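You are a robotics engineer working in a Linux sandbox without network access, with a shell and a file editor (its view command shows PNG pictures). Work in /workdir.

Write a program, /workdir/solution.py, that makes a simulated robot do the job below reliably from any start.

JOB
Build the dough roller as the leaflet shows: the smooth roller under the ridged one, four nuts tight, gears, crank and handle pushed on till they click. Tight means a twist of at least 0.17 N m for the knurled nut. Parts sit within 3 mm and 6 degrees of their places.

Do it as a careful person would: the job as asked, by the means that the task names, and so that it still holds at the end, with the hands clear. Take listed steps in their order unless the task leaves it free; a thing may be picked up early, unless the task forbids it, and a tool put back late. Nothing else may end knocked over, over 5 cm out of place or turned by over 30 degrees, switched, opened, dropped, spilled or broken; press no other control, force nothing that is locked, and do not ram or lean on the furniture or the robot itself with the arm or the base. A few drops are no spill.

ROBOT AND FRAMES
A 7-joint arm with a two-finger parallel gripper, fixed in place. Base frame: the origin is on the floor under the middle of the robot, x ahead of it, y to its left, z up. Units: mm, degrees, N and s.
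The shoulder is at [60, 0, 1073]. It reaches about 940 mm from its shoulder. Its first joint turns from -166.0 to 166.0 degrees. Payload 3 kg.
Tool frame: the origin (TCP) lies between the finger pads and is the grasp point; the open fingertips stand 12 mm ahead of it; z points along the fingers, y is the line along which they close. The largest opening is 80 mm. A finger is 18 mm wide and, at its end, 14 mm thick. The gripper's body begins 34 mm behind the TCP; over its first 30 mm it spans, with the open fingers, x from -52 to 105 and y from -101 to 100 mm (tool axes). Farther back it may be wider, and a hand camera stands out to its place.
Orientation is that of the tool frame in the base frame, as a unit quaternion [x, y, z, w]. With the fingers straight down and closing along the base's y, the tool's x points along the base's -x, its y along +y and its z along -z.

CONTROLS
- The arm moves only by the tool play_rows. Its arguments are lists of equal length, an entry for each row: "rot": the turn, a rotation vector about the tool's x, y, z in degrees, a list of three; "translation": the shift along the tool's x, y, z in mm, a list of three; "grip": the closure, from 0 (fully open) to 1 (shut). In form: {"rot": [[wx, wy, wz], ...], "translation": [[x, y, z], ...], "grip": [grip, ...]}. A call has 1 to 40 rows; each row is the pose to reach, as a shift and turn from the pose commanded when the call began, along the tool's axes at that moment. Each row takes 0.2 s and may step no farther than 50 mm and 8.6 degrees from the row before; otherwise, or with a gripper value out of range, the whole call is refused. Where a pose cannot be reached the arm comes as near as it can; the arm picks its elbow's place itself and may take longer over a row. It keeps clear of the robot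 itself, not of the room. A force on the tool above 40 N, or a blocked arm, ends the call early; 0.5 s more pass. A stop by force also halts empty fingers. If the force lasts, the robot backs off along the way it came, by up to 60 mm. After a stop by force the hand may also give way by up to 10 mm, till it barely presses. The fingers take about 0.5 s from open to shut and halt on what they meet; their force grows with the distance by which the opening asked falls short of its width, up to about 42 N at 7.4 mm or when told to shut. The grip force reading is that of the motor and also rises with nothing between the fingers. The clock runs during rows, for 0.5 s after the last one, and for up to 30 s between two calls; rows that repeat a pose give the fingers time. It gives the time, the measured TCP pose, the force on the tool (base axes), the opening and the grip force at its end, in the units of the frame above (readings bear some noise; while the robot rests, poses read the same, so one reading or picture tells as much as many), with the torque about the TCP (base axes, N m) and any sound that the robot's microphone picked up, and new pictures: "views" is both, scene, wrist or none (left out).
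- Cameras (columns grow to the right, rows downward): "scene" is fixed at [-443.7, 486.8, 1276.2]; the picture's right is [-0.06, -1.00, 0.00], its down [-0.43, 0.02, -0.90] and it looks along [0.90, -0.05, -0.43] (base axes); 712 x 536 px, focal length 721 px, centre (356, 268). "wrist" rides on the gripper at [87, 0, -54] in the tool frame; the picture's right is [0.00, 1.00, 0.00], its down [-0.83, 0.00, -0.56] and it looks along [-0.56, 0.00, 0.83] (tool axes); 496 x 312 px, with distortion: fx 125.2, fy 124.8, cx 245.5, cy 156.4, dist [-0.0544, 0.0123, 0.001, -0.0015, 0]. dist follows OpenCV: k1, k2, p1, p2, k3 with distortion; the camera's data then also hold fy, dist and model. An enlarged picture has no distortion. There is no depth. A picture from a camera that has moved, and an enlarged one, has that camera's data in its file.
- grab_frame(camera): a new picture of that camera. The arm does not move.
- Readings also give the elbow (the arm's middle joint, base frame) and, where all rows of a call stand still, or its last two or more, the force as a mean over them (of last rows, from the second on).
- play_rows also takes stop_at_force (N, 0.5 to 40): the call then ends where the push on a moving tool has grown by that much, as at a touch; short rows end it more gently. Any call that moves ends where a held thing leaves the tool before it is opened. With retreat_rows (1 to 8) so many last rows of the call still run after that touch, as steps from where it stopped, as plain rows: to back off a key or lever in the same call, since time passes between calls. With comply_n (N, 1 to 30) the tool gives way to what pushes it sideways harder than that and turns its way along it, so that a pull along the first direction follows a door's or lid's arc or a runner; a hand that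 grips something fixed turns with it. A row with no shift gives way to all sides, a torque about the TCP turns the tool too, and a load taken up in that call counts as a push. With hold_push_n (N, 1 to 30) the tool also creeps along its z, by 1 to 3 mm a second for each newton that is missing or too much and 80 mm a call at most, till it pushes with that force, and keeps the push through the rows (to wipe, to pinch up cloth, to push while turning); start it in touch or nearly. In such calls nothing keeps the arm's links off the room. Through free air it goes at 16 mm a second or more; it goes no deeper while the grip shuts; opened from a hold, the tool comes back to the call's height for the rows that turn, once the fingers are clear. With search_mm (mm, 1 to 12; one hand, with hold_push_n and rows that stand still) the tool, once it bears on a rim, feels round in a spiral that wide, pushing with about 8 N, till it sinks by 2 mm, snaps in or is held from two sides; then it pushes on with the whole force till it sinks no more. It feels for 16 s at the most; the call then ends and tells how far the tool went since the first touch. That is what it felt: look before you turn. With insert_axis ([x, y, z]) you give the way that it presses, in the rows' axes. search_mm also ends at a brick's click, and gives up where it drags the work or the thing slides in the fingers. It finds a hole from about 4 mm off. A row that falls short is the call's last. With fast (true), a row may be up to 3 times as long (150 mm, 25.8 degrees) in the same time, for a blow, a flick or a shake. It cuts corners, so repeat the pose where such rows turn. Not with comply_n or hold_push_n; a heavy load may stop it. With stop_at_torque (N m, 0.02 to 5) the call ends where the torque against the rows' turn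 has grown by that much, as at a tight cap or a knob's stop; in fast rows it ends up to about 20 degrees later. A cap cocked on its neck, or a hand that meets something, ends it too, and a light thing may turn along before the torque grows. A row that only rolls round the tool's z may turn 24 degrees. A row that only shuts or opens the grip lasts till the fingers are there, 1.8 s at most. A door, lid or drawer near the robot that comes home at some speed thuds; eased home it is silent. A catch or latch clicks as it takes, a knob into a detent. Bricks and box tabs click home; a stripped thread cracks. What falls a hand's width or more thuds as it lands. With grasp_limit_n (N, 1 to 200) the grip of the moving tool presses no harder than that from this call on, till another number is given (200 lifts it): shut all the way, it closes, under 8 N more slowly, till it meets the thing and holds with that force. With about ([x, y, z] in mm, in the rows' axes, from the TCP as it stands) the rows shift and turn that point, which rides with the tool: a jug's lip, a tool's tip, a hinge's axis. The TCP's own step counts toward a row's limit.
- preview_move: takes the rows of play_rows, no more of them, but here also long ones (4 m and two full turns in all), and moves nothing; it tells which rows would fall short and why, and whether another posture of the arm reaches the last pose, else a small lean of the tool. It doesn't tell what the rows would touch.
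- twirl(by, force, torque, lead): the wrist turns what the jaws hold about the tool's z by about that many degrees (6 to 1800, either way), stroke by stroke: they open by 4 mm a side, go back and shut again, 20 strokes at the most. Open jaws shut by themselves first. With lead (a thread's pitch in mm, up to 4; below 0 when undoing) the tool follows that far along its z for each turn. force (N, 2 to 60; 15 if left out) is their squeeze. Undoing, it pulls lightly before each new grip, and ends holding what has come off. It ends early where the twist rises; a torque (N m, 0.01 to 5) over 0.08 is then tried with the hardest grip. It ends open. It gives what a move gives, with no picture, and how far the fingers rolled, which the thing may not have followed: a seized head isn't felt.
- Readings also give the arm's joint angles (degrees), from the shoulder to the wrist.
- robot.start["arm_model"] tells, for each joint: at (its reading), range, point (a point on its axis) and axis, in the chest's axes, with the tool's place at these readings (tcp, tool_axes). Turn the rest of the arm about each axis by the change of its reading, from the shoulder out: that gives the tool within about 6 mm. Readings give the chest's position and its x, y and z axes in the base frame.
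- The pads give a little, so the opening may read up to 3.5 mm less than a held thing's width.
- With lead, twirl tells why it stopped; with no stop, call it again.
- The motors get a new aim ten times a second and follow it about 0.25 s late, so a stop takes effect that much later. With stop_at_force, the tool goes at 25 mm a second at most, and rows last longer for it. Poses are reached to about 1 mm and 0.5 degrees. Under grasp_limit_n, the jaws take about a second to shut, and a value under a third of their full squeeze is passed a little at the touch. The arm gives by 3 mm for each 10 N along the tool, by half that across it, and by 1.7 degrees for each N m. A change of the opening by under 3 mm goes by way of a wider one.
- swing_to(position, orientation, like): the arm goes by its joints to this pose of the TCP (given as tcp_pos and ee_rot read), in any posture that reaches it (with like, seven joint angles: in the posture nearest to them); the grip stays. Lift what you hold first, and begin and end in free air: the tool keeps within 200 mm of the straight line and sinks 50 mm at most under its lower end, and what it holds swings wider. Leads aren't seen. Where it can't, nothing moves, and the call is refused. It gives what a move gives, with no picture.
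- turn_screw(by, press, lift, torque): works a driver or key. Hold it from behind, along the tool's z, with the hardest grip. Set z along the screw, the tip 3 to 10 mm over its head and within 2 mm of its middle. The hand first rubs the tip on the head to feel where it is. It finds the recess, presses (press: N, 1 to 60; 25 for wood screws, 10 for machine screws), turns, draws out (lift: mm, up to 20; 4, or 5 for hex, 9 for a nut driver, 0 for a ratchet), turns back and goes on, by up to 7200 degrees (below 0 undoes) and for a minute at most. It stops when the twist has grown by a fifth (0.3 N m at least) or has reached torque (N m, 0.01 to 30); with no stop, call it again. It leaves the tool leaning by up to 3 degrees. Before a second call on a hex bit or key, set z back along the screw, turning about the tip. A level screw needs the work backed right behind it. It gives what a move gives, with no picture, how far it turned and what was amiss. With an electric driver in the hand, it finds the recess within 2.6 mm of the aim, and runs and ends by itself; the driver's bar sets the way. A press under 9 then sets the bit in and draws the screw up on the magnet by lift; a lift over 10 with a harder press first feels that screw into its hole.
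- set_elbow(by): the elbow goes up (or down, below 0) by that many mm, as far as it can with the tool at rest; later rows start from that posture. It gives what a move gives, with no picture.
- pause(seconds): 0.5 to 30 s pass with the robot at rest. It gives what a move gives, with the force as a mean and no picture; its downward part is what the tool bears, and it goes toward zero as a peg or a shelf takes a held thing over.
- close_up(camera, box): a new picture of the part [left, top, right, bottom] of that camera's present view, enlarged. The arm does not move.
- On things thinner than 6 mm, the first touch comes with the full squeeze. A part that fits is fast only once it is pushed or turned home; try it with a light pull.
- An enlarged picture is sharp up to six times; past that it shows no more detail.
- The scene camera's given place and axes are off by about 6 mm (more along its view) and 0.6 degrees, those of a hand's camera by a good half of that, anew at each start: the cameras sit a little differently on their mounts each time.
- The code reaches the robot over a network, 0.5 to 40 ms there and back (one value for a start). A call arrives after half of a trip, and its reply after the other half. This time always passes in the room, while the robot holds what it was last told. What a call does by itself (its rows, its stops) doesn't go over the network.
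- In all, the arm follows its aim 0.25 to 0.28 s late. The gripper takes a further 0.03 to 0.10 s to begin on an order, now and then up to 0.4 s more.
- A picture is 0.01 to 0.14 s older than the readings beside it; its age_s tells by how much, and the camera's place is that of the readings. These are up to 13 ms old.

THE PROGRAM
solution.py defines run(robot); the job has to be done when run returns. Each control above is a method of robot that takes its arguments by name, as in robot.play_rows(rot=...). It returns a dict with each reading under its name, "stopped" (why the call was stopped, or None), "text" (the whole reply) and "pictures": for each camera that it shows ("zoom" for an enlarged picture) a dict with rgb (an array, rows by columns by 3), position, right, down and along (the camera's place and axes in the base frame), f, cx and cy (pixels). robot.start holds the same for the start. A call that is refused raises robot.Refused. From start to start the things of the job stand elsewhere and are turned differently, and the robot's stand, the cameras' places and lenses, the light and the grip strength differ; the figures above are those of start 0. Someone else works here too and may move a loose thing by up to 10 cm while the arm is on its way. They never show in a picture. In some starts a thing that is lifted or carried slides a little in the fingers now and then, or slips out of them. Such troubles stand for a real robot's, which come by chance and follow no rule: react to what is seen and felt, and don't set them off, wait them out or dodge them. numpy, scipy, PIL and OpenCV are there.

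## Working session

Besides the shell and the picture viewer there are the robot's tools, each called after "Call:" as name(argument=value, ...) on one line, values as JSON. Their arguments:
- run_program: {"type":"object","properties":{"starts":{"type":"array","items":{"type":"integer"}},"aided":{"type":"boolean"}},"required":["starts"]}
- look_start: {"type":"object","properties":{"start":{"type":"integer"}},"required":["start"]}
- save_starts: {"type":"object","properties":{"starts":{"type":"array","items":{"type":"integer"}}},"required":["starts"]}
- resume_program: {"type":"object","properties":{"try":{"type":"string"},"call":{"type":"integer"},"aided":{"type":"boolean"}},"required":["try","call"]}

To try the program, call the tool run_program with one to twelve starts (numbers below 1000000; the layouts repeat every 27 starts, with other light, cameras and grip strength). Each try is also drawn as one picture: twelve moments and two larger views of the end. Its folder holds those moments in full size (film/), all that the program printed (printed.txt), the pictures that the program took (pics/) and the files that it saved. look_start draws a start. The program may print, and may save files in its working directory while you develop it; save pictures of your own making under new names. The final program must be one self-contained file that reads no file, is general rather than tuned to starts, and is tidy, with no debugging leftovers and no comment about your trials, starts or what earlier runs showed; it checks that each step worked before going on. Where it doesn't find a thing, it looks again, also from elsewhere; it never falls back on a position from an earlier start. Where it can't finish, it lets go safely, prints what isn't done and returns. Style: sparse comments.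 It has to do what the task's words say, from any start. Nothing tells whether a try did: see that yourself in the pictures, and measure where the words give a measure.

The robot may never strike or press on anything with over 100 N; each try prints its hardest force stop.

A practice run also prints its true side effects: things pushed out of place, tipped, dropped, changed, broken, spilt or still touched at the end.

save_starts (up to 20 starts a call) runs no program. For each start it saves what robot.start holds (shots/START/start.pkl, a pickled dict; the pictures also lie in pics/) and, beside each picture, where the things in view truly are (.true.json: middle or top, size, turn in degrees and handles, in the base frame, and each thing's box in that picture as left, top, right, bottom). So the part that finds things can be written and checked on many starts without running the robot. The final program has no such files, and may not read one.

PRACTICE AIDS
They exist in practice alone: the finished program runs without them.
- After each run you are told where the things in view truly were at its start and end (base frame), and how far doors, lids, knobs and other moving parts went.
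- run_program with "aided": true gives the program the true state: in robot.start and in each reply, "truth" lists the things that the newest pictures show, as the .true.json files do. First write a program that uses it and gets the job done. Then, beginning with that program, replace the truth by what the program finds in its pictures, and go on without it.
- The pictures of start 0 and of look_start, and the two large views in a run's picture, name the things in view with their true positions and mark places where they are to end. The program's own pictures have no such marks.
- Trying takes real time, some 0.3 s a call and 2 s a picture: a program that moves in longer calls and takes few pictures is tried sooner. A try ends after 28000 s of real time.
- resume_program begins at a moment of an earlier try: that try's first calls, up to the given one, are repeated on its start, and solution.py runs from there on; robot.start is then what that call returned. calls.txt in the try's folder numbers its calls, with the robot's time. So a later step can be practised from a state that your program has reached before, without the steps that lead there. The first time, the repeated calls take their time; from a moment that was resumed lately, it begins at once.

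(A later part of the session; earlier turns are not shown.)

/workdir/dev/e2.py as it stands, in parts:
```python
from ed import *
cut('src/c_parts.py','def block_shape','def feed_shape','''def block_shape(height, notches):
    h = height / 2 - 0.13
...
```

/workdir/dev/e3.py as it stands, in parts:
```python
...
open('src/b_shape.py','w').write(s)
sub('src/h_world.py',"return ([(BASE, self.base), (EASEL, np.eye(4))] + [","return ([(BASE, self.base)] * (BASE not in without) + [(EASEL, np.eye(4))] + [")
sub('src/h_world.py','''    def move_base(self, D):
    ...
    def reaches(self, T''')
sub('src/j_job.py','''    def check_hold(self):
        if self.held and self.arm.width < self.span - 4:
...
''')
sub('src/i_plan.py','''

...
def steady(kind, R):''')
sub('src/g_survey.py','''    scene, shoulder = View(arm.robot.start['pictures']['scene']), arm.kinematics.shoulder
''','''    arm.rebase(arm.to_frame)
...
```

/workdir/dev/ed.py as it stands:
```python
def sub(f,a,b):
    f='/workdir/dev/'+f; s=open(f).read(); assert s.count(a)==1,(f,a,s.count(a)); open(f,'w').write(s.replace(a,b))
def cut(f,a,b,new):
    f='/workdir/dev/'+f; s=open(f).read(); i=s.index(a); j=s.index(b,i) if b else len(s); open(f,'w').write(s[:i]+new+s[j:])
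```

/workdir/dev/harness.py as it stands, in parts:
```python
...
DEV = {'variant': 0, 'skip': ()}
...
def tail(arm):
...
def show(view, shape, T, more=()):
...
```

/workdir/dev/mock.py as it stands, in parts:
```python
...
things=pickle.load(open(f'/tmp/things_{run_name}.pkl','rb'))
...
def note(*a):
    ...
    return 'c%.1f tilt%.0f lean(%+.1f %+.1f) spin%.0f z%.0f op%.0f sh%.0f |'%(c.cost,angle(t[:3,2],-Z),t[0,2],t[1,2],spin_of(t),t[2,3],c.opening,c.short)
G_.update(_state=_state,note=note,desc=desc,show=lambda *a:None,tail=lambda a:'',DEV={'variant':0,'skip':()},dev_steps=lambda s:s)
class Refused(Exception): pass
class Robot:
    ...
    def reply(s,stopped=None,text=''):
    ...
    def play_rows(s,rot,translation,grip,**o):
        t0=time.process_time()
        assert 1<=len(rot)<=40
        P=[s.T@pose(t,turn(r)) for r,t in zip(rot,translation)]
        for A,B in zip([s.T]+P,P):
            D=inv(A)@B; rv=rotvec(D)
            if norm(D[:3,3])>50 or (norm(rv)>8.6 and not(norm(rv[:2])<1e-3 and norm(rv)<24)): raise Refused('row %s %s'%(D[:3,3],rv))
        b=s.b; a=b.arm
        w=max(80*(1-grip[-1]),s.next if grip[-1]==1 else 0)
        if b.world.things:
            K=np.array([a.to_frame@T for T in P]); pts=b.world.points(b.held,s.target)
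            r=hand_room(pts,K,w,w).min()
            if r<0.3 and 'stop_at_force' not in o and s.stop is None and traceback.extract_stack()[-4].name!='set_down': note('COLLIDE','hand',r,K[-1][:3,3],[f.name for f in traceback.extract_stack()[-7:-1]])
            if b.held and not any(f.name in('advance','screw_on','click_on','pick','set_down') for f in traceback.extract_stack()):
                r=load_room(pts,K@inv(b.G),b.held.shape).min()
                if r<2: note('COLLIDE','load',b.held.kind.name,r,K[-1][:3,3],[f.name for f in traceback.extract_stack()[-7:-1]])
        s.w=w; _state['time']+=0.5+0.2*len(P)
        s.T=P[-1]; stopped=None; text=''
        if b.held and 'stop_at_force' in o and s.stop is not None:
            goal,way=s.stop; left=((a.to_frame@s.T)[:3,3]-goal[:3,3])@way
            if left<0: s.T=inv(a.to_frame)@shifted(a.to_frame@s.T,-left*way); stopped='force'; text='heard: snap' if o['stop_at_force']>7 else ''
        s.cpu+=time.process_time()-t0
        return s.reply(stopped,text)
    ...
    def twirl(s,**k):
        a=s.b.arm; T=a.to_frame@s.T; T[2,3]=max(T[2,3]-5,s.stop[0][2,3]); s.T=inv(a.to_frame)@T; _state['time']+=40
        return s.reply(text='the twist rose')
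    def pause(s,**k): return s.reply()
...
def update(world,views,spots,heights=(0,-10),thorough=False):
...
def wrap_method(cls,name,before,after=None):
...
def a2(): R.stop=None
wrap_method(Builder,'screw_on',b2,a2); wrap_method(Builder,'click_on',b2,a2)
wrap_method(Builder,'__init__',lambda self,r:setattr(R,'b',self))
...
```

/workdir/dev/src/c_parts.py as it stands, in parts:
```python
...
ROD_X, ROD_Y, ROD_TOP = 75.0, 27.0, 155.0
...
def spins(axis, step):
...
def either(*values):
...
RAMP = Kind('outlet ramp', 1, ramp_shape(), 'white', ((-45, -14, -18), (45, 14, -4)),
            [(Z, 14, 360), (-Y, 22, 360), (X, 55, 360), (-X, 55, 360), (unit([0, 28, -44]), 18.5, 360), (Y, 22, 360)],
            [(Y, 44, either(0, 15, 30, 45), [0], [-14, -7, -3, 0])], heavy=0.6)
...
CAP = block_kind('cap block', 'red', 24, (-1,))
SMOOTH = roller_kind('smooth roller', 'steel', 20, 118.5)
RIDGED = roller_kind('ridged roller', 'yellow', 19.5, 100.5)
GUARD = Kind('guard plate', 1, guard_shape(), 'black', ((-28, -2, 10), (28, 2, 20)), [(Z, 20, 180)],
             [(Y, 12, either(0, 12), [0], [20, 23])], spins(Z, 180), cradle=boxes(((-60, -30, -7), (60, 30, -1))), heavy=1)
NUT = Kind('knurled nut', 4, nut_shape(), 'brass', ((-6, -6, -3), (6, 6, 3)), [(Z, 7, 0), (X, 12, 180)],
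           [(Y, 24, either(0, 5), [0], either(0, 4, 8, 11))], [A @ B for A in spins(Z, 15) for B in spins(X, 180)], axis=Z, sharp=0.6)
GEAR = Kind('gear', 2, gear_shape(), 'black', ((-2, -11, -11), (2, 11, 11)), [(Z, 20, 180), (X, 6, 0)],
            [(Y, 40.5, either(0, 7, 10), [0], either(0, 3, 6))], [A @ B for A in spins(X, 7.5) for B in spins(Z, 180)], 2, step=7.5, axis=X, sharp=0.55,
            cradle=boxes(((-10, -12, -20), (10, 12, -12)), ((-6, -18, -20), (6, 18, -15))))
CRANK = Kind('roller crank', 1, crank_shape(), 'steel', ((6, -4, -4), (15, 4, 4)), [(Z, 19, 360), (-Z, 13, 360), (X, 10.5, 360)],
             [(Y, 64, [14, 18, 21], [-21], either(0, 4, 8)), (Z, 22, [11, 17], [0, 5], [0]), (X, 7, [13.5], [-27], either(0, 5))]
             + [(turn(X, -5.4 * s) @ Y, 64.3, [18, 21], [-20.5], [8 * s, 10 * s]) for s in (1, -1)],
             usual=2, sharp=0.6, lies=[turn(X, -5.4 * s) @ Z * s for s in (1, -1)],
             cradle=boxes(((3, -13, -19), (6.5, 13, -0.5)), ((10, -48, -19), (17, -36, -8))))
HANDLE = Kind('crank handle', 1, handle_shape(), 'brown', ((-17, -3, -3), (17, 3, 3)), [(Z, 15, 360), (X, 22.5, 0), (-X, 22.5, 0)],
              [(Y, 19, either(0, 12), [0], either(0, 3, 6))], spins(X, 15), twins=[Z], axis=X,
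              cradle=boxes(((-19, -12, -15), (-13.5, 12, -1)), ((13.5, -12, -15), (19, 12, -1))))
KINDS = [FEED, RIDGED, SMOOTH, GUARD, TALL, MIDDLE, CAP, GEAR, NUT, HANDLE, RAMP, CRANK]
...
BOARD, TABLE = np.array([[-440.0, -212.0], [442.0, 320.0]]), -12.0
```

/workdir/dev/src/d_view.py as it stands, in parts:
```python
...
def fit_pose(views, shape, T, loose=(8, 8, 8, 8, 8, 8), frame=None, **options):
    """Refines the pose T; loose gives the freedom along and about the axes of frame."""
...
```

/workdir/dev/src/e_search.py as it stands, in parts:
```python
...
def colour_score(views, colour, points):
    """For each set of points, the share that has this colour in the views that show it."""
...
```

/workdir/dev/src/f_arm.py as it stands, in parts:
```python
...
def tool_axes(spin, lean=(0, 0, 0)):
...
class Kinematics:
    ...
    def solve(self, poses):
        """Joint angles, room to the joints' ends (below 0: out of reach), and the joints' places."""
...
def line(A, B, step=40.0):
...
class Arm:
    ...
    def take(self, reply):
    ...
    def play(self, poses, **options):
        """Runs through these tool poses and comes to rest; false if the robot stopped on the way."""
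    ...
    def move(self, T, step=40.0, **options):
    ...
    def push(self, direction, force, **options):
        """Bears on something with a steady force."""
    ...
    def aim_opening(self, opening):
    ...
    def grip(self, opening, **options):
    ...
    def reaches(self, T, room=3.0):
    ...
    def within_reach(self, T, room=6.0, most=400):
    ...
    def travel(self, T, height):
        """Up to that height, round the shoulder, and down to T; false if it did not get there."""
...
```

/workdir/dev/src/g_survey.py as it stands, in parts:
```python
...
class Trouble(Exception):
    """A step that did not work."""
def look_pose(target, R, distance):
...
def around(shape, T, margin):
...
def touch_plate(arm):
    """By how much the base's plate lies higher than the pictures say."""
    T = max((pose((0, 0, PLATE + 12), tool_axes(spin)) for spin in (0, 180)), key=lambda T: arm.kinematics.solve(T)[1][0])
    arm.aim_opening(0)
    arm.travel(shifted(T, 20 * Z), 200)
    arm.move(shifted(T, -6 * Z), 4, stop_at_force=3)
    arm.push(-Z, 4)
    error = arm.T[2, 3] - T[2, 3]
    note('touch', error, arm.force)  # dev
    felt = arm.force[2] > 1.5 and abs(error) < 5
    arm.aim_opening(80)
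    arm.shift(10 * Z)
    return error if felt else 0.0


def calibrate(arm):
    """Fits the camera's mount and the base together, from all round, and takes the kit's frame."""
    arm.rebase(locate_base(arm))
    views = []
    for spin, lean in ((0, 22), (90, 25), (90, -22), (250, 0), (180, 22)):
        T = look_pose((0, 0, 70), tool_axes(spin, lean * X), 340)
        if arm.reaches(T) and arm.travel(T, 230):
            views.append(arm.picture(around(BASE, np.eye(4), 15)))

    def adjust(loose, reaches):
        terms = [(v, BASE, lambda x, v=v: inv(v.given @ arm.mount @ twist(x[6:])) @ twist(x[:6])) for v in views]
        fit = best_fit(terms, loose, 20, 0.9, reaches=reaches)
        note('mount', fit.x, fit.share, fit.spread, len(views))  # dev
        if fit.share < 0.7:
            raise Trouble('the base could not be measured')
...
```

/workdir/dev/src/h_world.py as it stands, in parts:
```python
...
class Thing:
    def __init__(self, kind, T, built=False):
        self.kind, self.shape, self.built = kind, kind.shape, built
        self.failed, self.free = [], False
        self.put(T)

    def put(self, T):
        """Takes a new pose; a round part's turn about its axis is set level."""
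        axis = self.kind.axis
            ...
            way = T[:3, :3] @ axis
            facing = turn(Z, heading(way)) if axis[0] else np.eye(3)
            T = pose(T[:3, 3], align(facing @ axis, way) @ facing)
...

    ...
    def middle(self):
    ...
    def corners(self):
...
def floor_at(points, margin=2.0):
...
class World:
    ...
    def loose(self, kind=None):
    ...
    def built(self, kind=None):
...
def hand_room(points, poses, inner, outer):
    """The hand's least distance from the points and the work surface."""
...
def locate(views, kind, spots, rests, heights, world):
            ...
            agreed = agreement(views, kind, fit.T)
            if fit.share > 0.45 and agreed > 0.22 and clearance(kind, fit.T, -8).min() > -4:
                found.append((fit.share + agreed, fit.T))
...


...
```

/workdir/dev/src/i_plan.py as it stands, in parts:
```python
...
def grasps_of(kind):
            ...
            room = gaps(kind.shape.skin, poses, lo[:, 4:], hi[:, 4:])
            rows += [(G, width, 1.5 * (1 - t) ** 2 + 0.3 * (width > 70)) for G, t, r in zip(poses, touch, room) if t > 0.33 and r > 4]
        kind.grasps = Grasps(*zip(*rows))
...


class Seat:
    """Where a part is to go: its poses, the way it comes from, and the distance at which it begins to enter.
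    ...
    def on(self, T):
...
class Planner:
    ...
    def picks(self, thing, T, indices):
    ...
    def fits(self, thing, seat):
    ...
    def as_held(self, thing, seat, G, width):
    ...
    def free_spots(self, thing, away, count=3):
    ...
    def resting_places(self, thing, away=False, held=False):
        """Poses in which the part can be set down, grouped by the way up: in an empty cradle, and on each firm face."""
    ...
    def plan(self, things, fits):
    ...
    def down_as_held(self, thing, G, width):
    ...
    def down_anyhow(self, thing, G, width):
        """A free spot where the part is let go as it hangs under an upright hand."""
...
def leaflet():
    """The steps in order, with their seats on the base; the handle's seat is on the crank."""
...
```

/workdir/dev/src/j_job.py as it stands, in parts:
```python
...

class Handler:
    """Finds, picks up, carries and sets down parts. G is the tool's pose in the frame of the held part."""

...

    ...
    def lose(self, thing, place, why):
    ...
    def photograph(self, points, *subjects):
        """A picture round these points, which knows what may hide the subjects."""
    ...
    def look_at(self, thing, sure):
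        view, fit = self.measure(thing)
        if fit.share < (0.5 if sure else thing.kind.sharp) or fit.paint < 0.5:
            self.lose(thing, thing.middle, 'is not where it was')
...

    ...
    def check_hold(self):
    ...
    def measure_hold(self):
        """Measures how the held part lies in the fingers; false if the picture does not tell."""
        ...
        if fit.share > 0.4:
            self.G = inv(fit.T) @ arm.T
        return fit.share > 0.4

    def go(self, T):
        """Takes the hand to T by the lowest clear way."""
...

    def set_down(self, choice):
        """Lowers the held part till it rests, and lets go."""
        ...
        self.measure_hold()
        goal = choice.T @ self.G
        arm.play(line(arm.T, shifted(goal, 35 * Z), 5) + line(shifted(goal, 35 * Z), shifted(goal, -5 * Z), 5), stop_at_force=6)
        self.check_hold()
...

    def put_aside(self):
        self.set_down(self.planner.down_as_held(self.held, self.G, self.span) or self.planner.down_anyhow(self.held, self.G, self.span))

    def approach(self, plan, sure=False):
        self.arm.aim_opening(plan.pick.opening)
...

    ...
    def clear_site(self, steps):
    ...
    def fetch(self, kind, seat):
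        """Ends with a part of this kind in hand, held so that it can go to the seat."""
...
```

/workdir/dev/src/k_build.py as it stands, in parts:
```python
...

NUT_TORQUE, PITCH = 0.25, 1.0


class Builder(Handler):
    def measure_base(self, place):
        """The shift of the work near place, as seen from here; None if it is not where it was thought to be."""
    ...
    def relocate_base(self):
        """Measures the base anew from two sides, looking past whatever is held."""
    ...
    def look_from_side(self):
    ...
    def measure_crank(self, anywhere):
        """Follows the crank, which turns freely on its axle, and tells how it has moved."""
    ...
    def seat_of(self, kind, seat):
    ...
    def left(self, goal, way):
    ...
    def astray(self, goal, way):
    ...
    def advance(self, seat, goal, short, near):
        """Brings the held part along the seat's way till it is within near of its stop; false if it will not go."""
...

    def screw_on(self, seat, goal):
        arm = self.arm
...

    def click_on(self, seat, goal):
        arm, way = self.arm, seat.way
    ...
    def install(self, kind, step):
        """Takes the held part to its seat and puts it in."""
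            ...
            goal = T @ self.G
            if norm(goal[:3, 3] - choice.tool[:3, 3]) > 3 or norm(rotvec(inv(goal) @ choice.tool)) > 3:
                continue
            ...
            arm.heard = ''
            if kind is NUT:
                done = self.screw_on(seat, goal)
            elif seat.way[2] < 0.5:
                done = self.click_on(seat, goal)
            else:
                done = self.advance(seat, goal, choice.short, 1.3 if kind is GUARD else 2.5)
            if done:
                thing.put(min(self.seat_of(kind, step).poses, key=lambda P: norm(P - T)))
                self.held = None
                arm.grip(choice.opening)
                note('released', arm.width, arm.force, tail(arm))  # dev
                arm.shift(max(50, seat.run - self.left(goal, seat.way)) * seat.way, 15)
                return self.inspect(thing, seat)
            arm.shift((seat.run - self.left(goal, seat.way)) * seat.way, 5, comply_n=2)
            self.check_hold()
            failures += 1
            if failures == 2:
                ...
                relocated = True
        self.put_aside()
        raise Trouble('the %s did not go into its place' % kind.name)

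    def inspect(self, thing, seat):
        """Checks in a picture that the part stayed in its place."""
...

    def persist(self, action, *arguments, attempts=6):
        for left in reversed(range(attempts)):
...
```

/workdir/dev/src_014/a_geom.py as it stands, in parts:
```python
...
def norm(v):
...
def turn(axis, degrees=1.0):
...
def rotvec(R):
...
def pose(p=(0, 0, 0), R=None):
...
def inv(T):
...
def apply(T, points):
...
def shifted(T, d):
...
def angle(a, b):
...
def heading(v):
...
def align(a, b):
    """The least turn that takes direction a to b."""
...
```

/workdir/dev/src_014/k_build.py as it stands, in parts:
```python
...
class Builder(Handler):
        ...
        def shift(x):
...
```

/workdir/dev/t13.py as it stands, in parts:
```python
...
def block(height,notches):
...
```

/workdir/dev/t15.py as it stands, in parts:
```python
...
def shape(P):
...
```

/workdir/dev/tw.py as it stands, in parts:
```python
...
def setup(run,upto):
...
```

```bash
cd /workdir/dev; rm -rf src_015; cp -r src src_015; cat > /tmp/e.py <<'E'
import sys; sys.path.insert(0,'/workdir/dev')
from ed import *
K='src/k_build.py'
sub(K,"NUT_TORQUE, PITCH = 0.25, 1.0\n","""NUT_TORQUE, PITCH, THREAD, NUT_HOLD = 0.25, 1.0, 5.3, 8.5
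AXLES = np.array([-ROD_X * X, ROD_X * X])


def roller_lies(T):
    \"\"\"The smooth roller in its notches, with axles beside them, or with an end of the drum on a block.\"\"\"
    beside = [(0, 0, 0), (0, -6.5, 5), (0, 6.5, 5)]
    ends = AXLES + [*itertools.product(beside, beside), ((3, 0, 0), (3, 0, 19)), ((-3, 0, 19), (-3, 0, 7))]
    return [T @ pose((a + b) / 2, align(X, b - a)) for a, b in ends]
""")
cut(K,"    def screw_on(","    def click_on(",'''    def lower(self, seat, goal, short):
        """Lowers the held part; one that has to fall the last bit is first aimed well."""
        if not self.advance(seat, goal, short, 1.3 if self.held.kind is GUARD else 2.5):
            return False
        for _ in range(6 if self.held.kind is SMOOTH else 0):
            if self.astray(goal, Z) > 0.7:
                self.arm.move(shifted(goal, (short - 2) * Z), stop_at_force=6)
                note('  aim', self.arm.T[:3, 3] - goal[:3, 3], self.arm.force)  # dev
        self.check_hold()
        return True

    def start_nut(self, goal):
        """Sets the held nut on its thread; false if it stays on the rod's end."""
        arm = self.arm
        arm.move(shifted(goal, 3 * Z), 2, stop_at_force=4)
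        note('  nut at', arm.T[:3, 3] - goal[:3, 3], arm.force, self.G[:3, 3], tail(arm))  # dev
        for _ in range(2):
            self.check_hold()
            if self.left(goal, Z) > THREAD + 2:
                arm.push(-Z, 5, search_mm=2.5)
                note('  nut searched', arm.T[:3, 3] - goal[:3, 3], arm.force, tail(arm))  # dev
        self.check_hold()
        return self.left(goal, Z) < THREAD + 2 and self.astray(goal, Z) < 4

    def nut_rise(self, nut):
        """How far the nut stands above its place."""
        view = self.photograph(around(nut.shape, shifted(nut.T, 4 * Z), 18), nut)
        fit = max((fit_pose([view], nut.shape, shifted(nut.T, rise * Z), (1, 1, 2, 1, 1, 1), reaches=(3, 2, 1.5, 1, 0.7))
                   for rise in range(0, 14, 3)), key=lambda f: f.share)
        note('  nut seen', fit.share, fit.T[:3, 3], fit.T[:3, 3] - self.arm.T[:3, 3])  # dev
        show(view, nut.shape, fit.T)  # dev
        if fit.share < 0.45:
            self.arm.grip(34)
            self.arm.shift(50 * Z, 15)
            self.lose(nut, nut.middle, 'did not stay on its rod')
        return max(fit.T[2, 3] - nut.T[2, 3] + 0.7, 0.0)

    def tighten(self, nut):
        """Turns the nut down its thread till it bears on the guard with the twist asked for."""
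        arm = self.arm
        if norm(arm.T[:3, 3] - nut.middle) > 25:
            arm.aim_opening(34)
            self.go(pose(nut.middle + 45 * Z, tool_axes(heading(nut.middle - arm.kinematics.shoulder))))
            arm.move(pose(nut.middle + (self.nut_rise(nut) + NUT_HOLD) * Z, arm.T[:3, :3]), 4, stop_at_force=6)
        for _ in range(6):
            arm.take(arm.robot.twirl(by=1800, lead=PITCH, torque=NUT_TORQUE))
            note('  twirl', arm.T[:3, 3] - nut.middle, arm.force, arm.width, arm.q[6], tail(arm))  # dev
            arm.aim_opening(max(arm.width, 32))
            twisted, rise = 'torque asked' in arm.text, self.nut_rise(nut)
            nut.tight = twisted and rise < 2.5
            if nut.tight and probe(self, nut):  # dev
                continue  # dev
            if nut.tight:
                break
            arm.shift((nut.middle[2] + rise + NUT_HOLD - arm.T[2, 3]) * Z, stop_at_force=6)
        arm.shift(50 * Z, 15)
        if not nut.tight:
            raise Trouble('a nut did not get tight')

''')
cut(K,"            if kind is NUT:\n                done","            arm.shift((seat.run - self.left",'''            if kind is NUT:
                done = self.start_nut(goal)
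            elif seat.way[2] < 0.5:
                done = self.click_on(seat, goal)
            else:
                goal = spoil(kind, goal)  # dev
                done = self.lower(seat, goal, choice.short)
            if done:
                thing.put(min(self.seat_of(kind, step).poses, key=lambda P: norm(P - T)))
                thing.built, self.held = True, None
                if kind is not NUT:
                    arm.grip(choice.opening)
                    note('released', arm.width, arm.force, tail(arm))  # dev
                    arm.shift(max(50, seat.run - self.left(goal, seat.way)) * seat.way, 15)
                return
''')
cut(K,"    def inspect(","    def persist(",'''    def roll_home(self, T, home):
        """Rolls the smooth roller from T toward its notches with the fingertips; false if it lies in them."""
        arm = self.arm
        offsets = apply(inv(home) @ T, AXLES) - AXLES
        end = np.argmax(np.abs(offsets[:, 1]) + offsets[:, 2])
        x, y, z = offsets[end]
        if abs(y) < 3.5 and z < 9:
            return False
        way = -home[:3, :3] @ (np.sign(y) * Y if abs(y) > 3.5 else (2 * end - 1) * X)
        top = apply(T, 0.55 * AXLES[end]) + 32 * Z - 8 * way
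        tools = np.array([pose(top, tool_axes(heading(home[:3, 0]) + spin)) for spin in (0, 180)])
        points = self.world.points(*self.world.built(SMOOTH))
        room = np.minimum(hand_room(points, tools, 0, 0), arm.kinematics.solve(tools)[1])
        note('  roll', offsets, way, room)  # dev
        if room.max() > 0:
            tool = tools[room.argmax()]
            arm.aim_opening(0)
            self.go(shifted(tool, 25 * Z))
            arm.play(line(arm.T, shifted(tool, 5 * Z), 5) + line(shifted(tool, 5 * Z), shifted(tool, -3 * Z), 1), stop_at_force=3)
            note('  on roller', arm.T[:3, 3] - top, arm.force, tail(arm))  # dev
            arm.shift(20 * way, 1, hold_push_n=7)
            note('  rolled', arm.T[:3, 3] - top, arm.force, tail(arm))  # dev
            arm.shift(60 * Z, 15)
            arm.grip(45)
        return True

    def look_onto(self, thing, seat):
        if seat.way[2] < 0.5:
            self.look_from_side()
        else:
            self.go(self.arm.within_reach(look_pose(thing.middle, tool_axes(180 if thing.kind is SMOOTH else 90), 200)))

    def inspect(self, thing, step):
        """Checks in a picture that the part stayed in its place."""
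        kind = thing.kind
        seat = self.seat_of(kind, step)
        if seat.way[2] < 0.5 or norm(self.arm.T[:3, 3] - thing.middle) > 170:
            self.look_onto(thing, seat)
        if self.measure_base(thing.middle) is None:
            self.relocate_base()
            self.look_onto(thing, seat)
        if kind in (CRANK, HANDLE):
            self.measure_crank(True)
        view = self.photograph(around(thing.shape, thing.T, 20), thing)
        fit = fit_pose([view], thing.shape, thing.T, (2, 2, 2, 2, 2, 2), tries=20, good=0.75)
        if kind is SMOOTH:
            lies = [fit_pose([view], thing.shape, T, (2, 1, 1, 1, 0.5, 0.5), reaches=(3, 2, 1.5, 1, 0.7)) for T in roller_lies(thing.T)]
            fit = max([fit] + lies, key=lambda f: f.share)
        if fit.share < 0.6:
            others = [fit_pose([view], thing.shape, shifted(thing.T, d * seat.way), (2, 2, 2, 2, 2, 2)) for d in np.arange(4, seat.run, 4)]
            fit = max([fit] + [f for f in others if f.share > 0.75 and f.count > 40], key=lambda f: f.share)
        paint = colour_score([view], kind.colour, apply(fit.T, kind.paint)[None])[0]
        note('placed', kind.name, fit.share, fit.count, paint, fit.T[:3, 3] - thing.T[:3, 3], fit.x[3:], fit.T[:3, 3])  # dev
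        show(view, thing.shape, fit.T)  # dev
        if fit.share < 0.35 and paint < 0.4 and fit.count > 25:
            self.lose(thing, thing.middle, 'did not stay in its place')
        if kind is SMOOTH and fit.share > 0.6 and self.roll_home(fit.T, self.seat_of(kind, step).poses[0]):
            raise Trouble('the smooth roller does not lie in its notches')
        if fit.share > 0.75 and (norm(fit.T[:3, 3] - thing.T[:3, 3]) > 5 or norm(fit.x[3:]) > 6):
            thing.built = False
            thing.put(fit.T)
            raise Trouble('the %s does not sit in its place' % kind.name)
        if fit.share > 0.55 and kind in (SMOOTH, RIDGED, GEAR):
            thing.put(shifted(thing.T, np.clip((fit.T[:3, 3] - thing.T[:3, 3]) @ thing.T[:3, 0], -2, 2) * thing.T[:3, 0]))

    def occupant(self, kind, step):
        place = self.seat_of(kind, step).poses[0][:3, 3]
        return next((t for t in self.world.built(kind) if norm(t.T[:3, 3] - place) < 15), None)

    def complete(self, steps):
        """Does what is left of the first of these steps."""
        kind, step = steps[0]
        if self.held and self.held.kind is not kind:
            self.set_down()
        if not self.occupant(kind, step):
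            if not self.held:
                self.clear_site(steps)
                self.fetch(kind, self.seat_of(kind, step))
            self.install(kind, step)
        thing = self.occupant(kind, step)
        if kind is NUT and not thing.tight:
            self.tighten(thing)
        self.inspect(thing, step)

''')
sub(K,"attempts=6","attempts=8")
sub(K,"        self.put_aside()\n        raise Trouble('the %s did not go","        self.set_down()\n        raise Trouble('the %s did not go")
sub(K,"            self.put_aside()\n        self.go(self.arm.over","            self.set_down()\n        self.go(self.arm.over")
sub('src/h_world.py',"self.failed, self.free = [], False","self.failed, self.free, self.tight = [], False, False")
J='src/j_job.py'
sub(J,"or fit.paint < 0.5:","or fit.paint < 0.5 and fit.share < 0.8:")
sub(J,"""            self.G = inv(fit.T) @ arm.T
""","""            self.G = centred(inv(fit.T) @ arm.T) if thing.kind is NUT else inv(fit.T) @ arm.T
""")
sub(J,"class Handler:",'''def centred(G):
    """The pads centre a nut that is held along its axis."""
    axis = np.sign(G[2, 2]) * Z
    if angle(G[:3, 2], axis) < 4 and norm(G[:2, 3]) < 3.5:
        return pose(G[2, 3] * Z, align(G[:3, 2], axis) @ G[:3, :3])
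    return G


def alike(A, B):
    return norm(A[:3, 3] - B[:3, 3]) < 3 and norm(rotvec(inv(A) @ B)) < 3


class Handler:''')
cut(J,"    def set_down(","        goal = choice.T @ self.G\n",'''    def set_down(self, choice=None):
        """Lowers the held part till it rests, and lets go; the place is chosen anew if the hold does not suit it."""
        arm, thing, planner = self.arm, self.held, self.planner
        for _ in range(3):
            if not choice or not alike(choice.G, self.G):
                choice = (choice and planner.as_held(thing, Seat([choice.T], Z, 27), self.G, self.span)
                          or planner.down_as_held(thing, self.G, self.span) or planner.down_anyhow(thing, self.G, self.span))
            self.go(shifted(choice.T @ self.G, 45 * Z))
            self.measure_hold()
            if alike(choice.G, self.G):
                break
''')
cut(J,"    def put_aside(","    def approach(","")
sub(K,"if norm(goal[:3, 3] - choice.tool[:3, 3]) > 3 or norm(rotvec(inv(goal) @ choice.tool)) > 3:","if not alike(goal, choice.tool):")
sub('src/h_world.py',"if fit.share > 0.45 and agreed > 0.22 and","if fit.share > (0.38 if agreed > 0.3 else 0.45) and agreed > 0.22 and")
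sub('src/c_parts.py',"for B in spins(X, 180)], axis=Z, sharp=0.6)","for B in spins(X, 180)], axis=Z, sharp=0.6,\n           lies=[Z, turn(X, 45) @ Z])")
G='src/g_survey.py'
sub(G,"    arm.move(shifted(T, -6 * Z), 4, stop_at_force=3)\n","    arm.play(line(arm.T, shifted(T, 7 * Z), 4) + line(shifted(T, 7 * Z), shifted(T, -4 * Z), 1), stop_at_force=2)\n")
sub(G,"    arm.aim_opening(80)\n    arm.shift(10 * Z)\n","    arm.shift(10 * Z)\n    arm.aim_opening(80)\n")
sub(G,"""        T = look_pose((0, 0, 70), tool_axes(spin, lean * X), 340)
        if arm.reaches(T) and arm.travel(T, 230):
""","""        options = [look_pose((0, 0, 70), tool_axes(spin, k * lean * X), distance) for k in (1, 0.5, 0) for distance in (340, 300)]
        T = next((T for T in options if arm.reaches(T)), None)
        if T is not None and arm.travel(T, 230):
""")
E
python /tmp/e.py; grep -n "put_aside" src/*.py
cat > t18.py <<'E'
from tw import *
import glob
for f in sorted(glob.glob('/tmp/things_0[01][48]_*.pkl')):
    run=f[12:-4]; arm,w,P=setup(run,0); out=[]
    for spin, lean in ((0, 22), (90, 25), (90, -22), (250, 0), (180, 22)):
        options = [look_pose((0, 0, 70), tool_axes(spin, k * lean * X), distance) for k in (1, 0.5, 0) for distance in (340, 300)]
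        out.append(''.join('X' if arm.reaches(T) else '.' for T in options))
    print(run,out,arm.kinematics.shoulder, [round(T[2,3]) for T in options])
E
python t18.py
```

```text
008_start14 ['..XXXX', '.XXXXX', 'XXXXXX', 'XXXXXX', 'XXXXXX'] [  40.41 -569.34  325.71] [282, 251, 295, 262, 299, 266]
008_start19 ['XXXXXX', 'XXXXXX', 'XXXXXX', 'XXXXXX', 'XXXXXX'] [  -7.52 -619.43  324.61] [282, 251, 295, 262, 299, 266]
008_start2 ['XXXXXX', '..XXXX', 'XXXXXX', 'XXXXXX', 'XXXXXX'] [-106.19 -520.06  323.63] [282, 251, 295, 262, 299, 266]
008_start3 ['XXXXXX', '.XXXXX', 'XXXXXX', 'XXXXXX', 'XXXXXX'] [  -7.72 -568.91  321.67] [282, 251, 295, 262, 299, 266]
008_start6 ['XXXXXX', 'XXXXXX', 'XXXXXX', 'XXXXXX', 'XXXXXX'] [-157.18 -618.89  324.13] [282, 251, 295, 262, 299, 266]
008_start9 ['XXXXXX', 'XXXXXX', 'XXXXXX', 'XXXXXX', 'XXXXXX'] [-106.24 -569.19  323.45] [282, 251, 295, 262, 299, 266]
014_start0 ['XXXXXX', 'XXXXXX', 'XXXXXX', 'XXXXXX', 'XXXXXX'] [-107.23 -669.44  320.64] [282, 251, 295, 262, 299, 266]
014_start1 ['XXXXXX', 'XXXXXX', 'XXXXXX', 'XXXXXX', 'XXXXXX'] [-108.03 -669.42  323.62] [282, 251, 295, 262, 299, 266]
014_start3 ['XXXXXX', '.XXXXX', 'XXXXXX', 'XXXXXX', 'XXXXXX'] [  -7.21 -569.15  320.01] [282, 251, 295, 262, 299, 266]
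014_start5 ['XXXXXX', 'XXXXXX', 'XXXXXX', 'XXXXXX', 'XXXXXX'] [-149.5  -602.16  320.99] [282, 251, 295, 262, 299, 266]
014_start6 ['XXXXXX', 'XXXXXX', 'XXXXXX', 'XXXXXX', 'XXXXXX'] [-157.65 -618.68  322.95] [282, 251, 295, 262, 299, 266]
014_start7 ['XXXXXX', '.XXXXX', 'XXXXXX', 'XXXXXX', 'XXXXXX'] [ -57.21 -569.02  321.9 ] [282, 251, 295, 262, 299, 266]
014_start8 ['XXXXXX', 'XXXXXX', 'XXXXXX', 'XXXXXX', 'XXXXXX'] [-149.17 -551.31  322.07] [282, 251, 295, 262, 299, 266]
```

```bash
cd /workdir/dev; cat >> harness.py <<'E'


def spoil(kind, goal):
    s = DEV.pop('spoil', None) if kind is SMOOTH else None
    return pose(s[:3]) @ pose(goal[:3, 3], turn(Z, s[3])) @ pose(-goal[:3, 3]) @ goal if s else goal


def probe(b, nut):
    if not DEV.get('probe'):
        return False
    sign = DEV['probe'].pop(0)
    arm = b.arm
    arm.grip(0)
    T0, out = arm.T, []
    for k in range(16):
        arm.play([arm.T @ pose(R=turn(Z, sign * 1.5))])
        out.append((rotvec(inv(T0) @ arm.T)[2], arm.reply['moment'][2]))
        if abs(out[-1][1]) > 0.33 or 'crack' in arm.heard:
            break
    note('PROBE', sign, out, arm.heard)
    arm.grip(34)
    return True
E
cat > x_run.py <<'E'
CONFIG = {0: dict(spoil=(0, 6, 0, 0), probe=[-1, 1]), 1: dict(spoil=(0, -6, 0, 0), probe=[-1]), 8: dict(spoil=(4, 0, 0, 0)), 3: dict(spoil=(-4, 0, 0, 0)),
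          5: dict(spoil=(0, -3, 0, 2.5))}


def configure(start):
    DEV.update(CONFIG.get(start, {}))
E
python - <<'E'
import sys; sys.path.insert(0,'/workdir/dev')
from ed import *
sub('mock.py',"dev_steps=lambda s:s)","dev_steps=lambda s:s,spoil=lambda k,g:g,probe=lambda *a:False)")
sub('mock.py',"T[2,3]=max(T[2,3]-5,s.stop[0][2,3]); s.T","T[2,3]=max(T[2,3]-5,156); s.T")
sub('mock.py',"text='the twist rose'","text='stopped: the twist at the wrist rose to the torque asked for'")
sub('mock.py',"wrap_method(Builder,'screw_on',b2,a2)","wrap_method(Builder,'start_nut',lambda self,goal:setattr(R,'stop',(goal,Z)),a2)")
sub('mock.py',"'screw_on','click_on'","'start_nut','click_on'")
E
python mock.py 014_start8 | tail; 
cat > t19.py <<'E'
from tw import *
import sys
run=sys.argv[1]; names=sys.argv[2:]
steps=leaflet(); dice=np.random.default_rng(1)
for kind in KINDS:
    if names and not any(n in kind.name for n in names): continue
    i=max(i for i,(k,s) in enumerate(steps) if k is kind)
    arm,w,P=setup(run,i)
    for t in w.loose(kind): w.things.remove(t)
    seat=steps[i][1].on(w.built(CRANK)[0].T if kind is HANDLE else w.base)
    ups=[u for u,_,_ in kind.rests] if not kind.lies or kind is NUT else kind.lies
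    for up in ups:
        R=align(up,Z); res=[]; t0=time.time()
        for n in range(5):
            for _ in range(100):
                p=np.array([dice.uniform(-400,400),dice.uniform(-190,100),0]) if n else np.array([-500,dice.uniform(-150,100),TABLE])
                T=pose(p+-(kind.shape.corners@R[2]).min()*Z,turn(Z,dice.uniform(0,360))@R)
                if cKDTree(w.points()).query(apply(T,kind.shape.skin))[0].min()>8: break
            th=Thing(kind,T); w.things.append(th)
            pl=P.plan([th],P.fits(th,seat)); w.things.remove(th)
            res.append('-(%.0f %.0f %.0f)'%(*p[:2],heading(T[:3,0])) if not pl else 'D' if pl.final else 'S%.0f'%pl.cost if pl.thing is th else 'R')
        print(kind.name,np.round(up,1),res,'%.0fs'%(time.time()-t0),flush=True)
E
(timeout 560 python t19.py 014_start8 nut gear handle crank guard roller > /tmp/a.txt 2>&1 &  timeout 560 python t19.py 014_start8 block ramp > /tmp/b.txt 2>&1; wait); cat /tmp/a.txt /tmp/b.txt
```

```text
[294 567] plan knurled nut False 24.00 [-5.  0. 11.] c0.9 tilt5 lean(-0.1 +0.1) spin180 z6 op39 sh0 | c0.1 tilt0 lean(+0.0 +0.0) spin-135 z18 op39 sh0 |
[295 570] SLOW 9.91
[315 644] SLOW 8.22
014_start8 calls 403 time 800 real 80 built 19
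ridged roller [0. 0. 1.] ['D', 'D', 'D', 'D', '-(-22 -111 3)'] 2s
smooth roller [0. 0. 1.] ['D', 'D', 'R', 'R', 'D'] 15s
guard plate [0. 0. 1.] ['D', 'D', 'D', 'D', 'D'] 2s
gear [0. 0. 1.] ['D', 'D', 'D', 'D', 'D'] 42s
gear [1. 0. 0.] ['-(-500 -81 -31)', 'D', '-(-359 50 -67)', '-(-302 90 -111)', 'D'] 44s
knurled nut [0. 0. 1.] ['D', 'D', 'D', 'D', 'D'] 1s
knurled nut [1. 0. 0.] ['S8', '-(11 -114 141)', '-(27 -144 99)', '-(-242 -160 142)', 'S8'] 9s
crank handle [0. 0. 1.] ['D', 'D', 'D', 'D', 'D'] 17s
crank handle [1. 0. 0.] ['D', 'D', 'D', 'D', 'D'] 22s
crank handle [-1. -0. -0.] ['S8', 'S8', 'S8', 'S8', 'S8'] 235s
roller crank [0.  0.1 1. ] ['D', 'D', 'D', 'D', 'S6'] 29s
roller crank [-0.   0.1 -1. ] ['-(-500 -32 -46)', 'S8', 'D', 'S8', '-(140 19 -153)'] 30s
feed block [0. 0. 1.] ['D', 'D', 'D', 'D', 'D'] 3s
feed block [0. 1. 0.] ['S10', 'S12', 'S11', 'S12', 'S11'] 11s
feed block [1. 0. 0.] ['S7', 'S6', 'S7', 'S6', 'S7'] 22s
feed block [-0. -0. -1.] ['S10', 'S11', 'S10', 'S10', 'S11'] 14s
tall block [0. 0. 1.] ['D', 'D', 'D', 'D', 'D'] 16s
tall block [1. 0. 0.] ['D', 'S8', 'S9', 'D', 'S8'] 30s
tall block [0. 1. 0.] ['D', 'D', 'S9', 'D', 'D'] 18s
tall block [-0. -0. -1.] ['S12', 'S12', 'S12', 'S12', 'S12'] 33s
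middle block [0. 0. 1.] ['D', 'D', 'D', 'D', 'D'] 16s
middle block [1. 0. 0.] ['D', 'D', 'D', 'S8', 'D'] 20s
middle block [0. 1. 0.] ['D', 'D', 'D', 'D', 'S5'] 23s
middle block [-0. -0. -1.] ['D', 'D', 'D', 'D', 'D'] 14s
cap block [0. 0. 1.] ['D', 'D', 'D', '-(133 58 26)', 'D'] 12s
cap block [1. 0. 0.] ['D', 'S11', 'S8', 'S9', 'S8'] 27s
cap block [0. 1. 0.] ['D', 'S5', 'S5', 'D', '-(76 98 -129)'] 14s
cap block [-0. -0. -1.] ['S8', 'S8', 'S10', 'S9', 'S8'] 20s
outlet ramp [0. 0. 1.] ['D', 'D', 'S4', 'D', 'S7'] 8s
outlet ramp [-0. -1. -0.] ['-(-500 -15 156)', '-(-159 -90 -118)', '-(-162 -83 -99)', '-(-174 88 72)', '-(-131 -136 -119)'] 2s
outlet ramp [1. 0. 0.] ['S7', 'S7', 'S7', 'S7', 'S8'] 9s
outlet ramp [-1. -0. -0.] ['S7', '-(148 -13 75)', 'S8', 'S7', 'S8'] 8s
outlet ramp [ 0.   0.5 -0.8] ['-(-500 12 157)', '-(-212 93 115)', '-(-179 -121 -13)', '-(-231 68 -159)', '-(-267 76 -3)'] 2s
outlet ramp [0. 1. 0.] ['-(-500 38 -56)', '-(-164 -52 90)', '-(-152 -30 92)', '-(-179 -1 -73)', '-(-142 31 -88)'] 2s
```

```bash
cd /workdir/dev; for r in 014_start6 014_start7 015_start7 015_start9; do echo == $r; W=150 ./L $r | awk '/slipped out/{print p; print; n=7; next} n>0 && /found|TROUBLE|plan|gone/{print; n--; if ($0 ~ /plan/) n=0} {p=$0}' | cut -c1-135; done
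```

```text
== 014_start6
[168 325 606] gripped 15.90 16.00 [-0.17 0.11 0.1]
[169 328 612] TROUBLE the middle block slipped out
[172 330 617] found middle block 1.63 [-471.79 23.27 15.35] [0.08 -0.16 0.98]
[172 330 620] plan middle block True 16.00 [0. -16. -20.] c0.2 tilt7 lean(-0.1 +0.1) spin152 z32 op31 sh0 | c2.5 tilt15 lean(+0.0 +0.3)
[400 902 1796] go [-210.34 -119.2 65.44] height 225.44 off (2.16 0.32) [22. 22. 26. 136. 29. 25. -116.] stopped in row 9: the held thin
[400 902 1796] TROUBLE the roller crank slipped out
[403 905 1803] found roller crank 0.74 [-205.11 -141.63 11.] [-0. -0. -1.]
[403 905 1814] plan roller crank True 64.00 [18. -21. -8.] c1.9 tilt30 lean(-0.5 -0.1) spin16 z19 op79 sh0 | c2.0 tilt33 lean(-0.5 +0.2
== 014_start7
[79 154 365] go [15.82 49.04 107.17] height 247.17 off (455.18 23.69) [56. 48. 29. 63. -22. 74. -76.] stopped in row 7: the held thing 
[79 154 365] TROUBLE the feed block slipped out
[82 158 371] found feed block 1.49 [-426.55 100.23 37.63] [-0. 0. 1.]
[82 158 371] plan feed block True 44.00 [-15. 0. 16.] c0.4 tilt0 lean(-0.0 +0.0) spin-160 z54 op59 sh0 | c0.5 tilt0 lean(+0.0 +0.0) spi
[435 1171 2227] go [-277.76 -153.62 65.74] height 205.12 off (138.26 0.25) [22. -10. 55. 148. -14. 30. 74.] stopped in row 22: the held
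[435 1171 2227] TROUBLE the knurled nut slipped out
[435 1171 2227] go [-277.76 -153.62 65.74] height 205.12 off (138.26 0.25) [22. -10. 55. 148. -14. 30. 74.] stopped in row 22: the held
[435 1171 2227] GIVEN UP the knurled nut slipped out
[439 1175 2232] found knurled nut 0.86 [-244.97 -115.41 11.46] [0.81 -0.31 0.5]
[439 1175 2238] plan knurled nut False 24.00 [5. 0. 11.] c1.2 tilt45 lean(+0.7 -0.2) spin165 z21 op39 sh0 | c0.9 tilt15 lean(-0.1 +0.2)
[546 1396 2513] gripped 21.40 24.00 [-0.21 0.03 -0.13]
[547 1398 2516] TROUBLE the knurled nut slipped out
[546 1396 2513] gripped 21.40 24.00 [-0.21 0.03 -0.13]
[547 1398 2516] GIVEN UP the knurled nut slipped out
[550 1402 2520] found knurled nut 1.46 [-287.11 -142.51 6.99] [0. -0. 1.]
[550 1402 2520] plan knurled nut True 24.00 [0. 0. 8.] c1.3 tilt0 lean(+0.0 -0.0) spin120 z15 op39 sh0 | c1.6 tilt0 lean(+0.0 +0.0) spi
== 015_start7
[166 308 645] go [-84.37 0.26 205.79] height 226.44 off (187.17 35.40) [40. 18. 32. 110. -20. 68. -21.] stopped in row 16: the held thi
[167 309 646] TROUBLE the middle block slipped out
[171 312 652] found middle block 1.38 [-418.02 -85.65 7.88] [1. -0. -0.]
[171 312 655] plan middle block True 74.00 [5. 0. 18.] c1.3 tilt45 lean(+0.5 +0.5) spin-140 z39 op80 sh0 | c1.2 tilt45 lean(+0.7 -0.0) 
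[410 815 1907] go [-377.36 -153.02 65.69] height 205.69 off (141.31 0.17) [52. 26. 36. 103. -15. 87. -175.] stopped in row 22: the held
[411 817 1908] TROUBLE the middle block slipped out
[414 823 1915] found middle block 1.63 [-328.26 -90.14 15.03] [0.99 0.11 0.12]
[414 823 1917] plan middle block True 74.00 [9. 0. 18.] c1.8 tilt39 lean(+0.3 -0.5) spin111 z26 op80 sh0 | c1.2 tilt45 lean(-0.7 -0.0) 
[560 1158 2732] go [1.1 -0.3 139.15] height 207.05 off (281.95 0.67) [40. 0. -29. 136. 0. 43. 55.] stopped in row 7: the held thing lef
[561 1159 2734] TROUBLE the ridged roller slipped out
[564 1162 2740] found ridged roller 1.43 [225.67 -160.83 19.51] [0. 0.04 1.]
[564 1162 2740] plan ridged roller True 39.00 [0. 0. 0.] c0.1 tilt0 lean(+0.0 +0.0) spin0 z20 op54 sh0 | c0.1 tilt0 lean(+0.0 +0.0) spi
[748 1925 4521] go [75.74 -27.09 187.7] height 218.87 off (117.38 4.43) [18. 6. 26. 128. -3. 48. -131.] stopped in row 16: the held thi
[749 1926 4522] TROUBLE the knurled nut slipped out
[752 1931 4528] found knurled nut 1.64 [-174.58 -77.41 6.99] [0. 0. 1.]
[752 1931 4528] plan knurled nut True 24.00 [0. 0. 8.] c1.3 tilt0 lean(+0.0 +0.0) spin90 z15 op39 sh0 | c1.6 tilt0 lean(+0.0 +0.0) spin
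[898 2663 6233] go [240.4 -114.24 238.69] height 154.67 off (2.67 0.36) [14. 2. -3. 132. 10. 39. -42.] stopped in row 24: the held thin
[899 2665 6233] TROUBLE the gear slipped out
[902 2667 6236] found gear 1.33 [221.24 -176.47 5.99] [1. 0. 0.]
[902 2667 6242] plan gear True 40.50 [10. 0. 6.] c1.1 tilt38 lean(+0.6 -0.0) spin176 z26 op56 sh0 | c2.4 tilt56 lean(-0.6 +0.6) spin16 
== 015_start9
[436 795 1446] gripped 21.70 24.00 [0.08 -0.24 -0.13]
[438 799 1449] TROUBLE the knurled nut slipped out
[441 801 1455] found knurled nut 1.58 [466.58 -101.69 -5.01] [0. 0. 1.]
[441 801 1455] plan knurled nut True 24.00 [0. 0. 8.] c1.3 tilt0 lean(+0.0 +0.0) spin15 z3 op39 sh0 | c1.6 tilt0 lean(+0.0 +0.0) spin75
```

```bash
cd /workdir/dev; cat > t20.py <<'E'
from tw import *
import sys
run='014_start8'; steps=leaflet()
def case(kind,up,x,y,yaw):
    i=max(i for i,(k,s) in enumerate(steps) if k is kind)
    arm,w,P=setup(run,i)
    for t in w.loose(kind): w.things.remove(t)
    seat=steps[i][1].on(w.built(CRANK)[0].T if kind is HANDLE else w.base)
    R=align(up,Z); R=turn(Z,yaw-heading(R[:,0]))@R
    T=pose(np.array([x,y,floor_at(np.array([x,y,0.]))])-(kind.shape.corners@R[2]).min()*Z,R)
    th=Thing(kind,T); near=cKDTree(w.points()).query(apply(T,kind.shape.skin))[0].min(); w.things.append(th)
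    g=grasps_of(kind); fits=P.fits(th,seat); picks=P.picks(th,th.T,range(len(g.poses)))
    t0=time.time(); pl=P.plan([th],fits)
    print(kind.name,x,y,'near %.0f'%near,'grasps',len(g.poses),'fits',len(fits),'picks',len(picks),'groups',[len(a) for a in P.resting_places(th)],'spots',[s[:2] for s in P.free_spots(th,False)],'%.0fs'%(time.time()-t0))
    if pl: print('    ',pl.final,pl.thing.kind.name,'%.1f'%pl.cost,[(round(angle(c.tool[:3,2],-Z)),c.T[2,:3],c.T[:3,3]) for c in (pl.pick,pl.place)])
    return P,th,fits,picks
if __name__=='__main__':
    for a in ((GEAR,X,-359,50,0),(GEAR,X,-500,-81,0),(GEAR,X,-302,90,0),(NUT,X,11,-114,141),(NUT,X,-242,-160,142),(CRANK,CRANK.lies[1],-500,-32,-46),(CRANK,CRANK.lies[1],140,19,-153),(RIDGED,Z,-22,-111,3),(CAP,Z,133,58,26),(RAMP,-X,148,-13,75)): case(*a)
E
python t20.py
```

```text
gear -359 50 near 25 grasps 483 fits 138 picks 25 groups [2, 24] spots [array([-190.,  100.]), array([-270.,  100.]), array([-370., -140.])] 3s
gear -500 -81 near 130 grasps 483 fits 138 picks 25 groups [2, 24] spots [array([-370., -140.]), array([-190.,  100.]), array([-270.,  100.])] 3s
gear -302 90 near 63 grasps 483 fits 138 picks 25 groups [2, 24] spots [array([-190.,  100.]), array([-270.,  100.]), array([-370., -140.])] 2s
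knurled nut 11 -114 near 26 grasps 211 fits 1 picks 0 groups [24, 24] spots [array([-190.,   80.]), array([190., -80.]), array([-390., -140.])] 0s
knurled nut -242 -160 near 91 grasps 211 fits 1 picks 0 groups [24, 24] spots [array([-190.,   80.]), array([-390., -140.]), array([-270.,   80.])] 0s
roller crank -500 -32 near 84 grasps 1004 fits 129 picks 0 groups [1, 24, 24] spots [array([-230.,  140.]), array([-310.,  140.]), array([-190.,   80.])] 0s
roller crank 140 19 near 17 grasps 1004 fits 129 picks 0 groups [1, 24, 24] spots [array([-230.,  140.]), array([-310.,  140.]), array([-190.,   80.])] 0s
ridged roller -22 -111 near 14 grasps 16 fits 16 picks 0 groups [1] spots [array([-230.,  180.]), array([-310.,  180.]), array([-270.,  120.])] 0s
cap block 133 58 near 14 grasps 1164 fits 101 picks 0 groups [24, 24, 24, 24] spots [array([-210.,  120.]), array([-290.,  120.]), array([170., -80.])] 5s
outlet ramp 148 -13 near 20 grasps 322 fits 12 picks 4 groups [24, 24, 24, 24, 24] spots [array([-210.,  120.]), array([-170.,  180.]), array([-90., 180.])] 2s
     False outlet ramp 9.5 [(0, array([-1.,  0.,  0.]), array([148., -13.,  55.])), (0, array([-1.,  0.,  0.]), array([-210.,  120.,   55.]))]
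```

```bash
cd /workdir/dev; python - <<'E'
import sys; sys.path.insert(0,'/workdir/dev')
from ed import *
sub('src/h_world.py',"facing = turn(Z, heading(way)) if axis[0] else np.eye(3)","facing = turn(Z, heading(way)) if abs(way[2]) < 0.9 else np.eye(3)")
sub('src/c_parts.py',"[(Y, 40.5, either(0, 7, 10), [0], either(0, 3, 6))]","[(Y, 40.5, either(0, 7, 10, 12), [0], either(0, 3, 6))]")
sub('src/i_plan.py',"if t > 0.33 and r > 4]","if t > 0.25 and r > 4]")
E
cat > t21.py <<'E'
from t20 import *
for a in ((GEAR,X,-359,50,0),(NUT,X,11,-114,141),(NUT,X,-242,-160,142),(NUT,X,-242,-100,20),(NUT,X,-242,-100,80),(CRANK,CRANK.lies[1],-500,-32,-46),(CRANK,CRANK.lies[1],-300,-32,-46),(CRANK,CRANK.lies[1],-300,-32,46),(CRANK,CRANK.lies[0],-300,-32,46),(CRANK,X,-300,-32,46)):
    P,th,fits,picks=case(*a)
    if a[0] in(GEAR,CRANK): print('    picks',[(np.round(c.G[:3,3]).tolist(),round(angle(c.tool[:3,2],-Z)),round(c.cost,1),round(grasps_of(a[0]).costs[g],1),g in fits) for g,c in picks.items() if angle(c.tool[:3,2],-Z)>20][:12])
E
python t21.py
```

```text
gear -359 50 near 25 grasps 666 fits 202 picks 77 groups [2, 24] spots [array([-190.,  100.]), array([-270.,  100.]), array([-370., -140.])] 2s
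     True gear 4.3 [(45, array([ 1., -0., -0.]), array([-359.,   50.,    6.])), (45, array([0., 0., 1.]), array([ 95.,   0., 113.]))]
    picks [([12.0, 0.0, 0.0], 23, np.float64(1.3), np.float64(0.5), False), ([12.0, 0.0, 0.0], 23, np.float64(1.3), np.float64(0.5), False), ([12.0, 0.0, -3.0], 23, np.float64(1.3), np.float64(0.6), False), ([12.0, 0.0, 3.0], 23, np.float64(1.3), np.float64(0.5), False), ([12.0, 0.0, 3.0], 23, np.float64(1.3), np.float64(0.5), False), ([12.0, 0.0, -3.0], 23, np.float64(1.3), np.float64(0.6), False), ([12.0, 0.0, 6.0], 23, np.float64(1.3), np.float64(0.5), False), ([12.0, 0.0, -6.0], 23, np.float64(1.3), np.float64(0.6), False), ([12.0, 0.0, 6.0], 23, np.float64(1.3), np.float64(0.5), False), ([12.0, 0.0, -6.0], 23, np.float64(1.3), np.float64(0.6), False), ([12.0, 0.0, 0.0], 30, np.float64(1.7), np.float64(0.6), True), ([12.0, 0.0, 3.0], 30, np.float64(1.7), np.float64(0.6), True)]
knurled nut 11 -114 near 26 grasps 229 fits 1 picks 0 groups [24, 24] spots [array([-190.,   80.]), array([190., -80.]), array([-390., -140.])] 0s
knurled nut -242 -160 near 91 grasps 229 fits 1 picks 19 groups [24, 24] spots [array([-190.,   80.]), array([-390., -140.]), array([-270.,   80.])] 4s
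     False knurled nut 7.7 [(0, array([1., 0., 0.]), array([-242. , -160. ,   11.8])), (45, array([0.71, 0.  , 0.71]), array([-390.  , -140.  ,   13.08]))]
knurled nut -242 -100 near 32 grasps 229 fits 1 picks 19 groups [24, 24] spots [array([-190.,   80.]), array([-390., -140.]), array([-270.,   80.])] 4s
     False knurled nut 7.8 [(0, array([ 1., -0.,  0.]), array([-242. , -100. ,   11.8])), (45, array([0.71, 0.  , 0.71]), array([-390.  , -140.  ,   13.08]))]
knurled nut -242 -100 near 36 grasps 229 fits 1 picks 19 groups [24, 24] spots [array([-190.,   80.]), array([-390., -140.]), array([-270.,   80.])] 4s
     False knurled nut 7.6 [(0, array([ 1.,  0., -0.]), array([-242. , -100. ,   11.8])), (45, array([0.71, 0.  , 0.71]), array([-390.  , -140.  ,   13.08]))]
roller crank -500 -32 near 84 grasps 1128 fits 145 picks 0 groups [1, 24, 24] spots [array([-230.,  140.]), array([-310.,  140.]), array([-190.,   80.])] 0s
    picks []
roller crank -300 -32 near 1 grasps 1128 fits 145 picks 0 groups [1, 24, 24] spots [array([-230.,  140.]), array([-310.,  140.]), array([-190.,   80.])] 0s
    picks []
roller crank -300 -32 near 1 grasps 1128 fits 145 picks 0 groups [1, 24, 24] spots [array([-230.,  140.]), array([-310.,  140.]), array([-190.,   80.])] 0s
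    picks []
roller crank -300 -32 near 1 grasps 1128 fits 145 picks 0 groups [1, 24, 24] spots [array([-230.,  140.]), array([-310.,  140.]), array([-190.,   80.])] 0s
    picks []
roller crank -300 -32 near 1 grasps 1128 fits 145 picks 18 groups [1, 24, 24] spots [array([-230.,  140.]), array([-310.,  140.]), array([-190.,   80.])] 0s
    picks []
```

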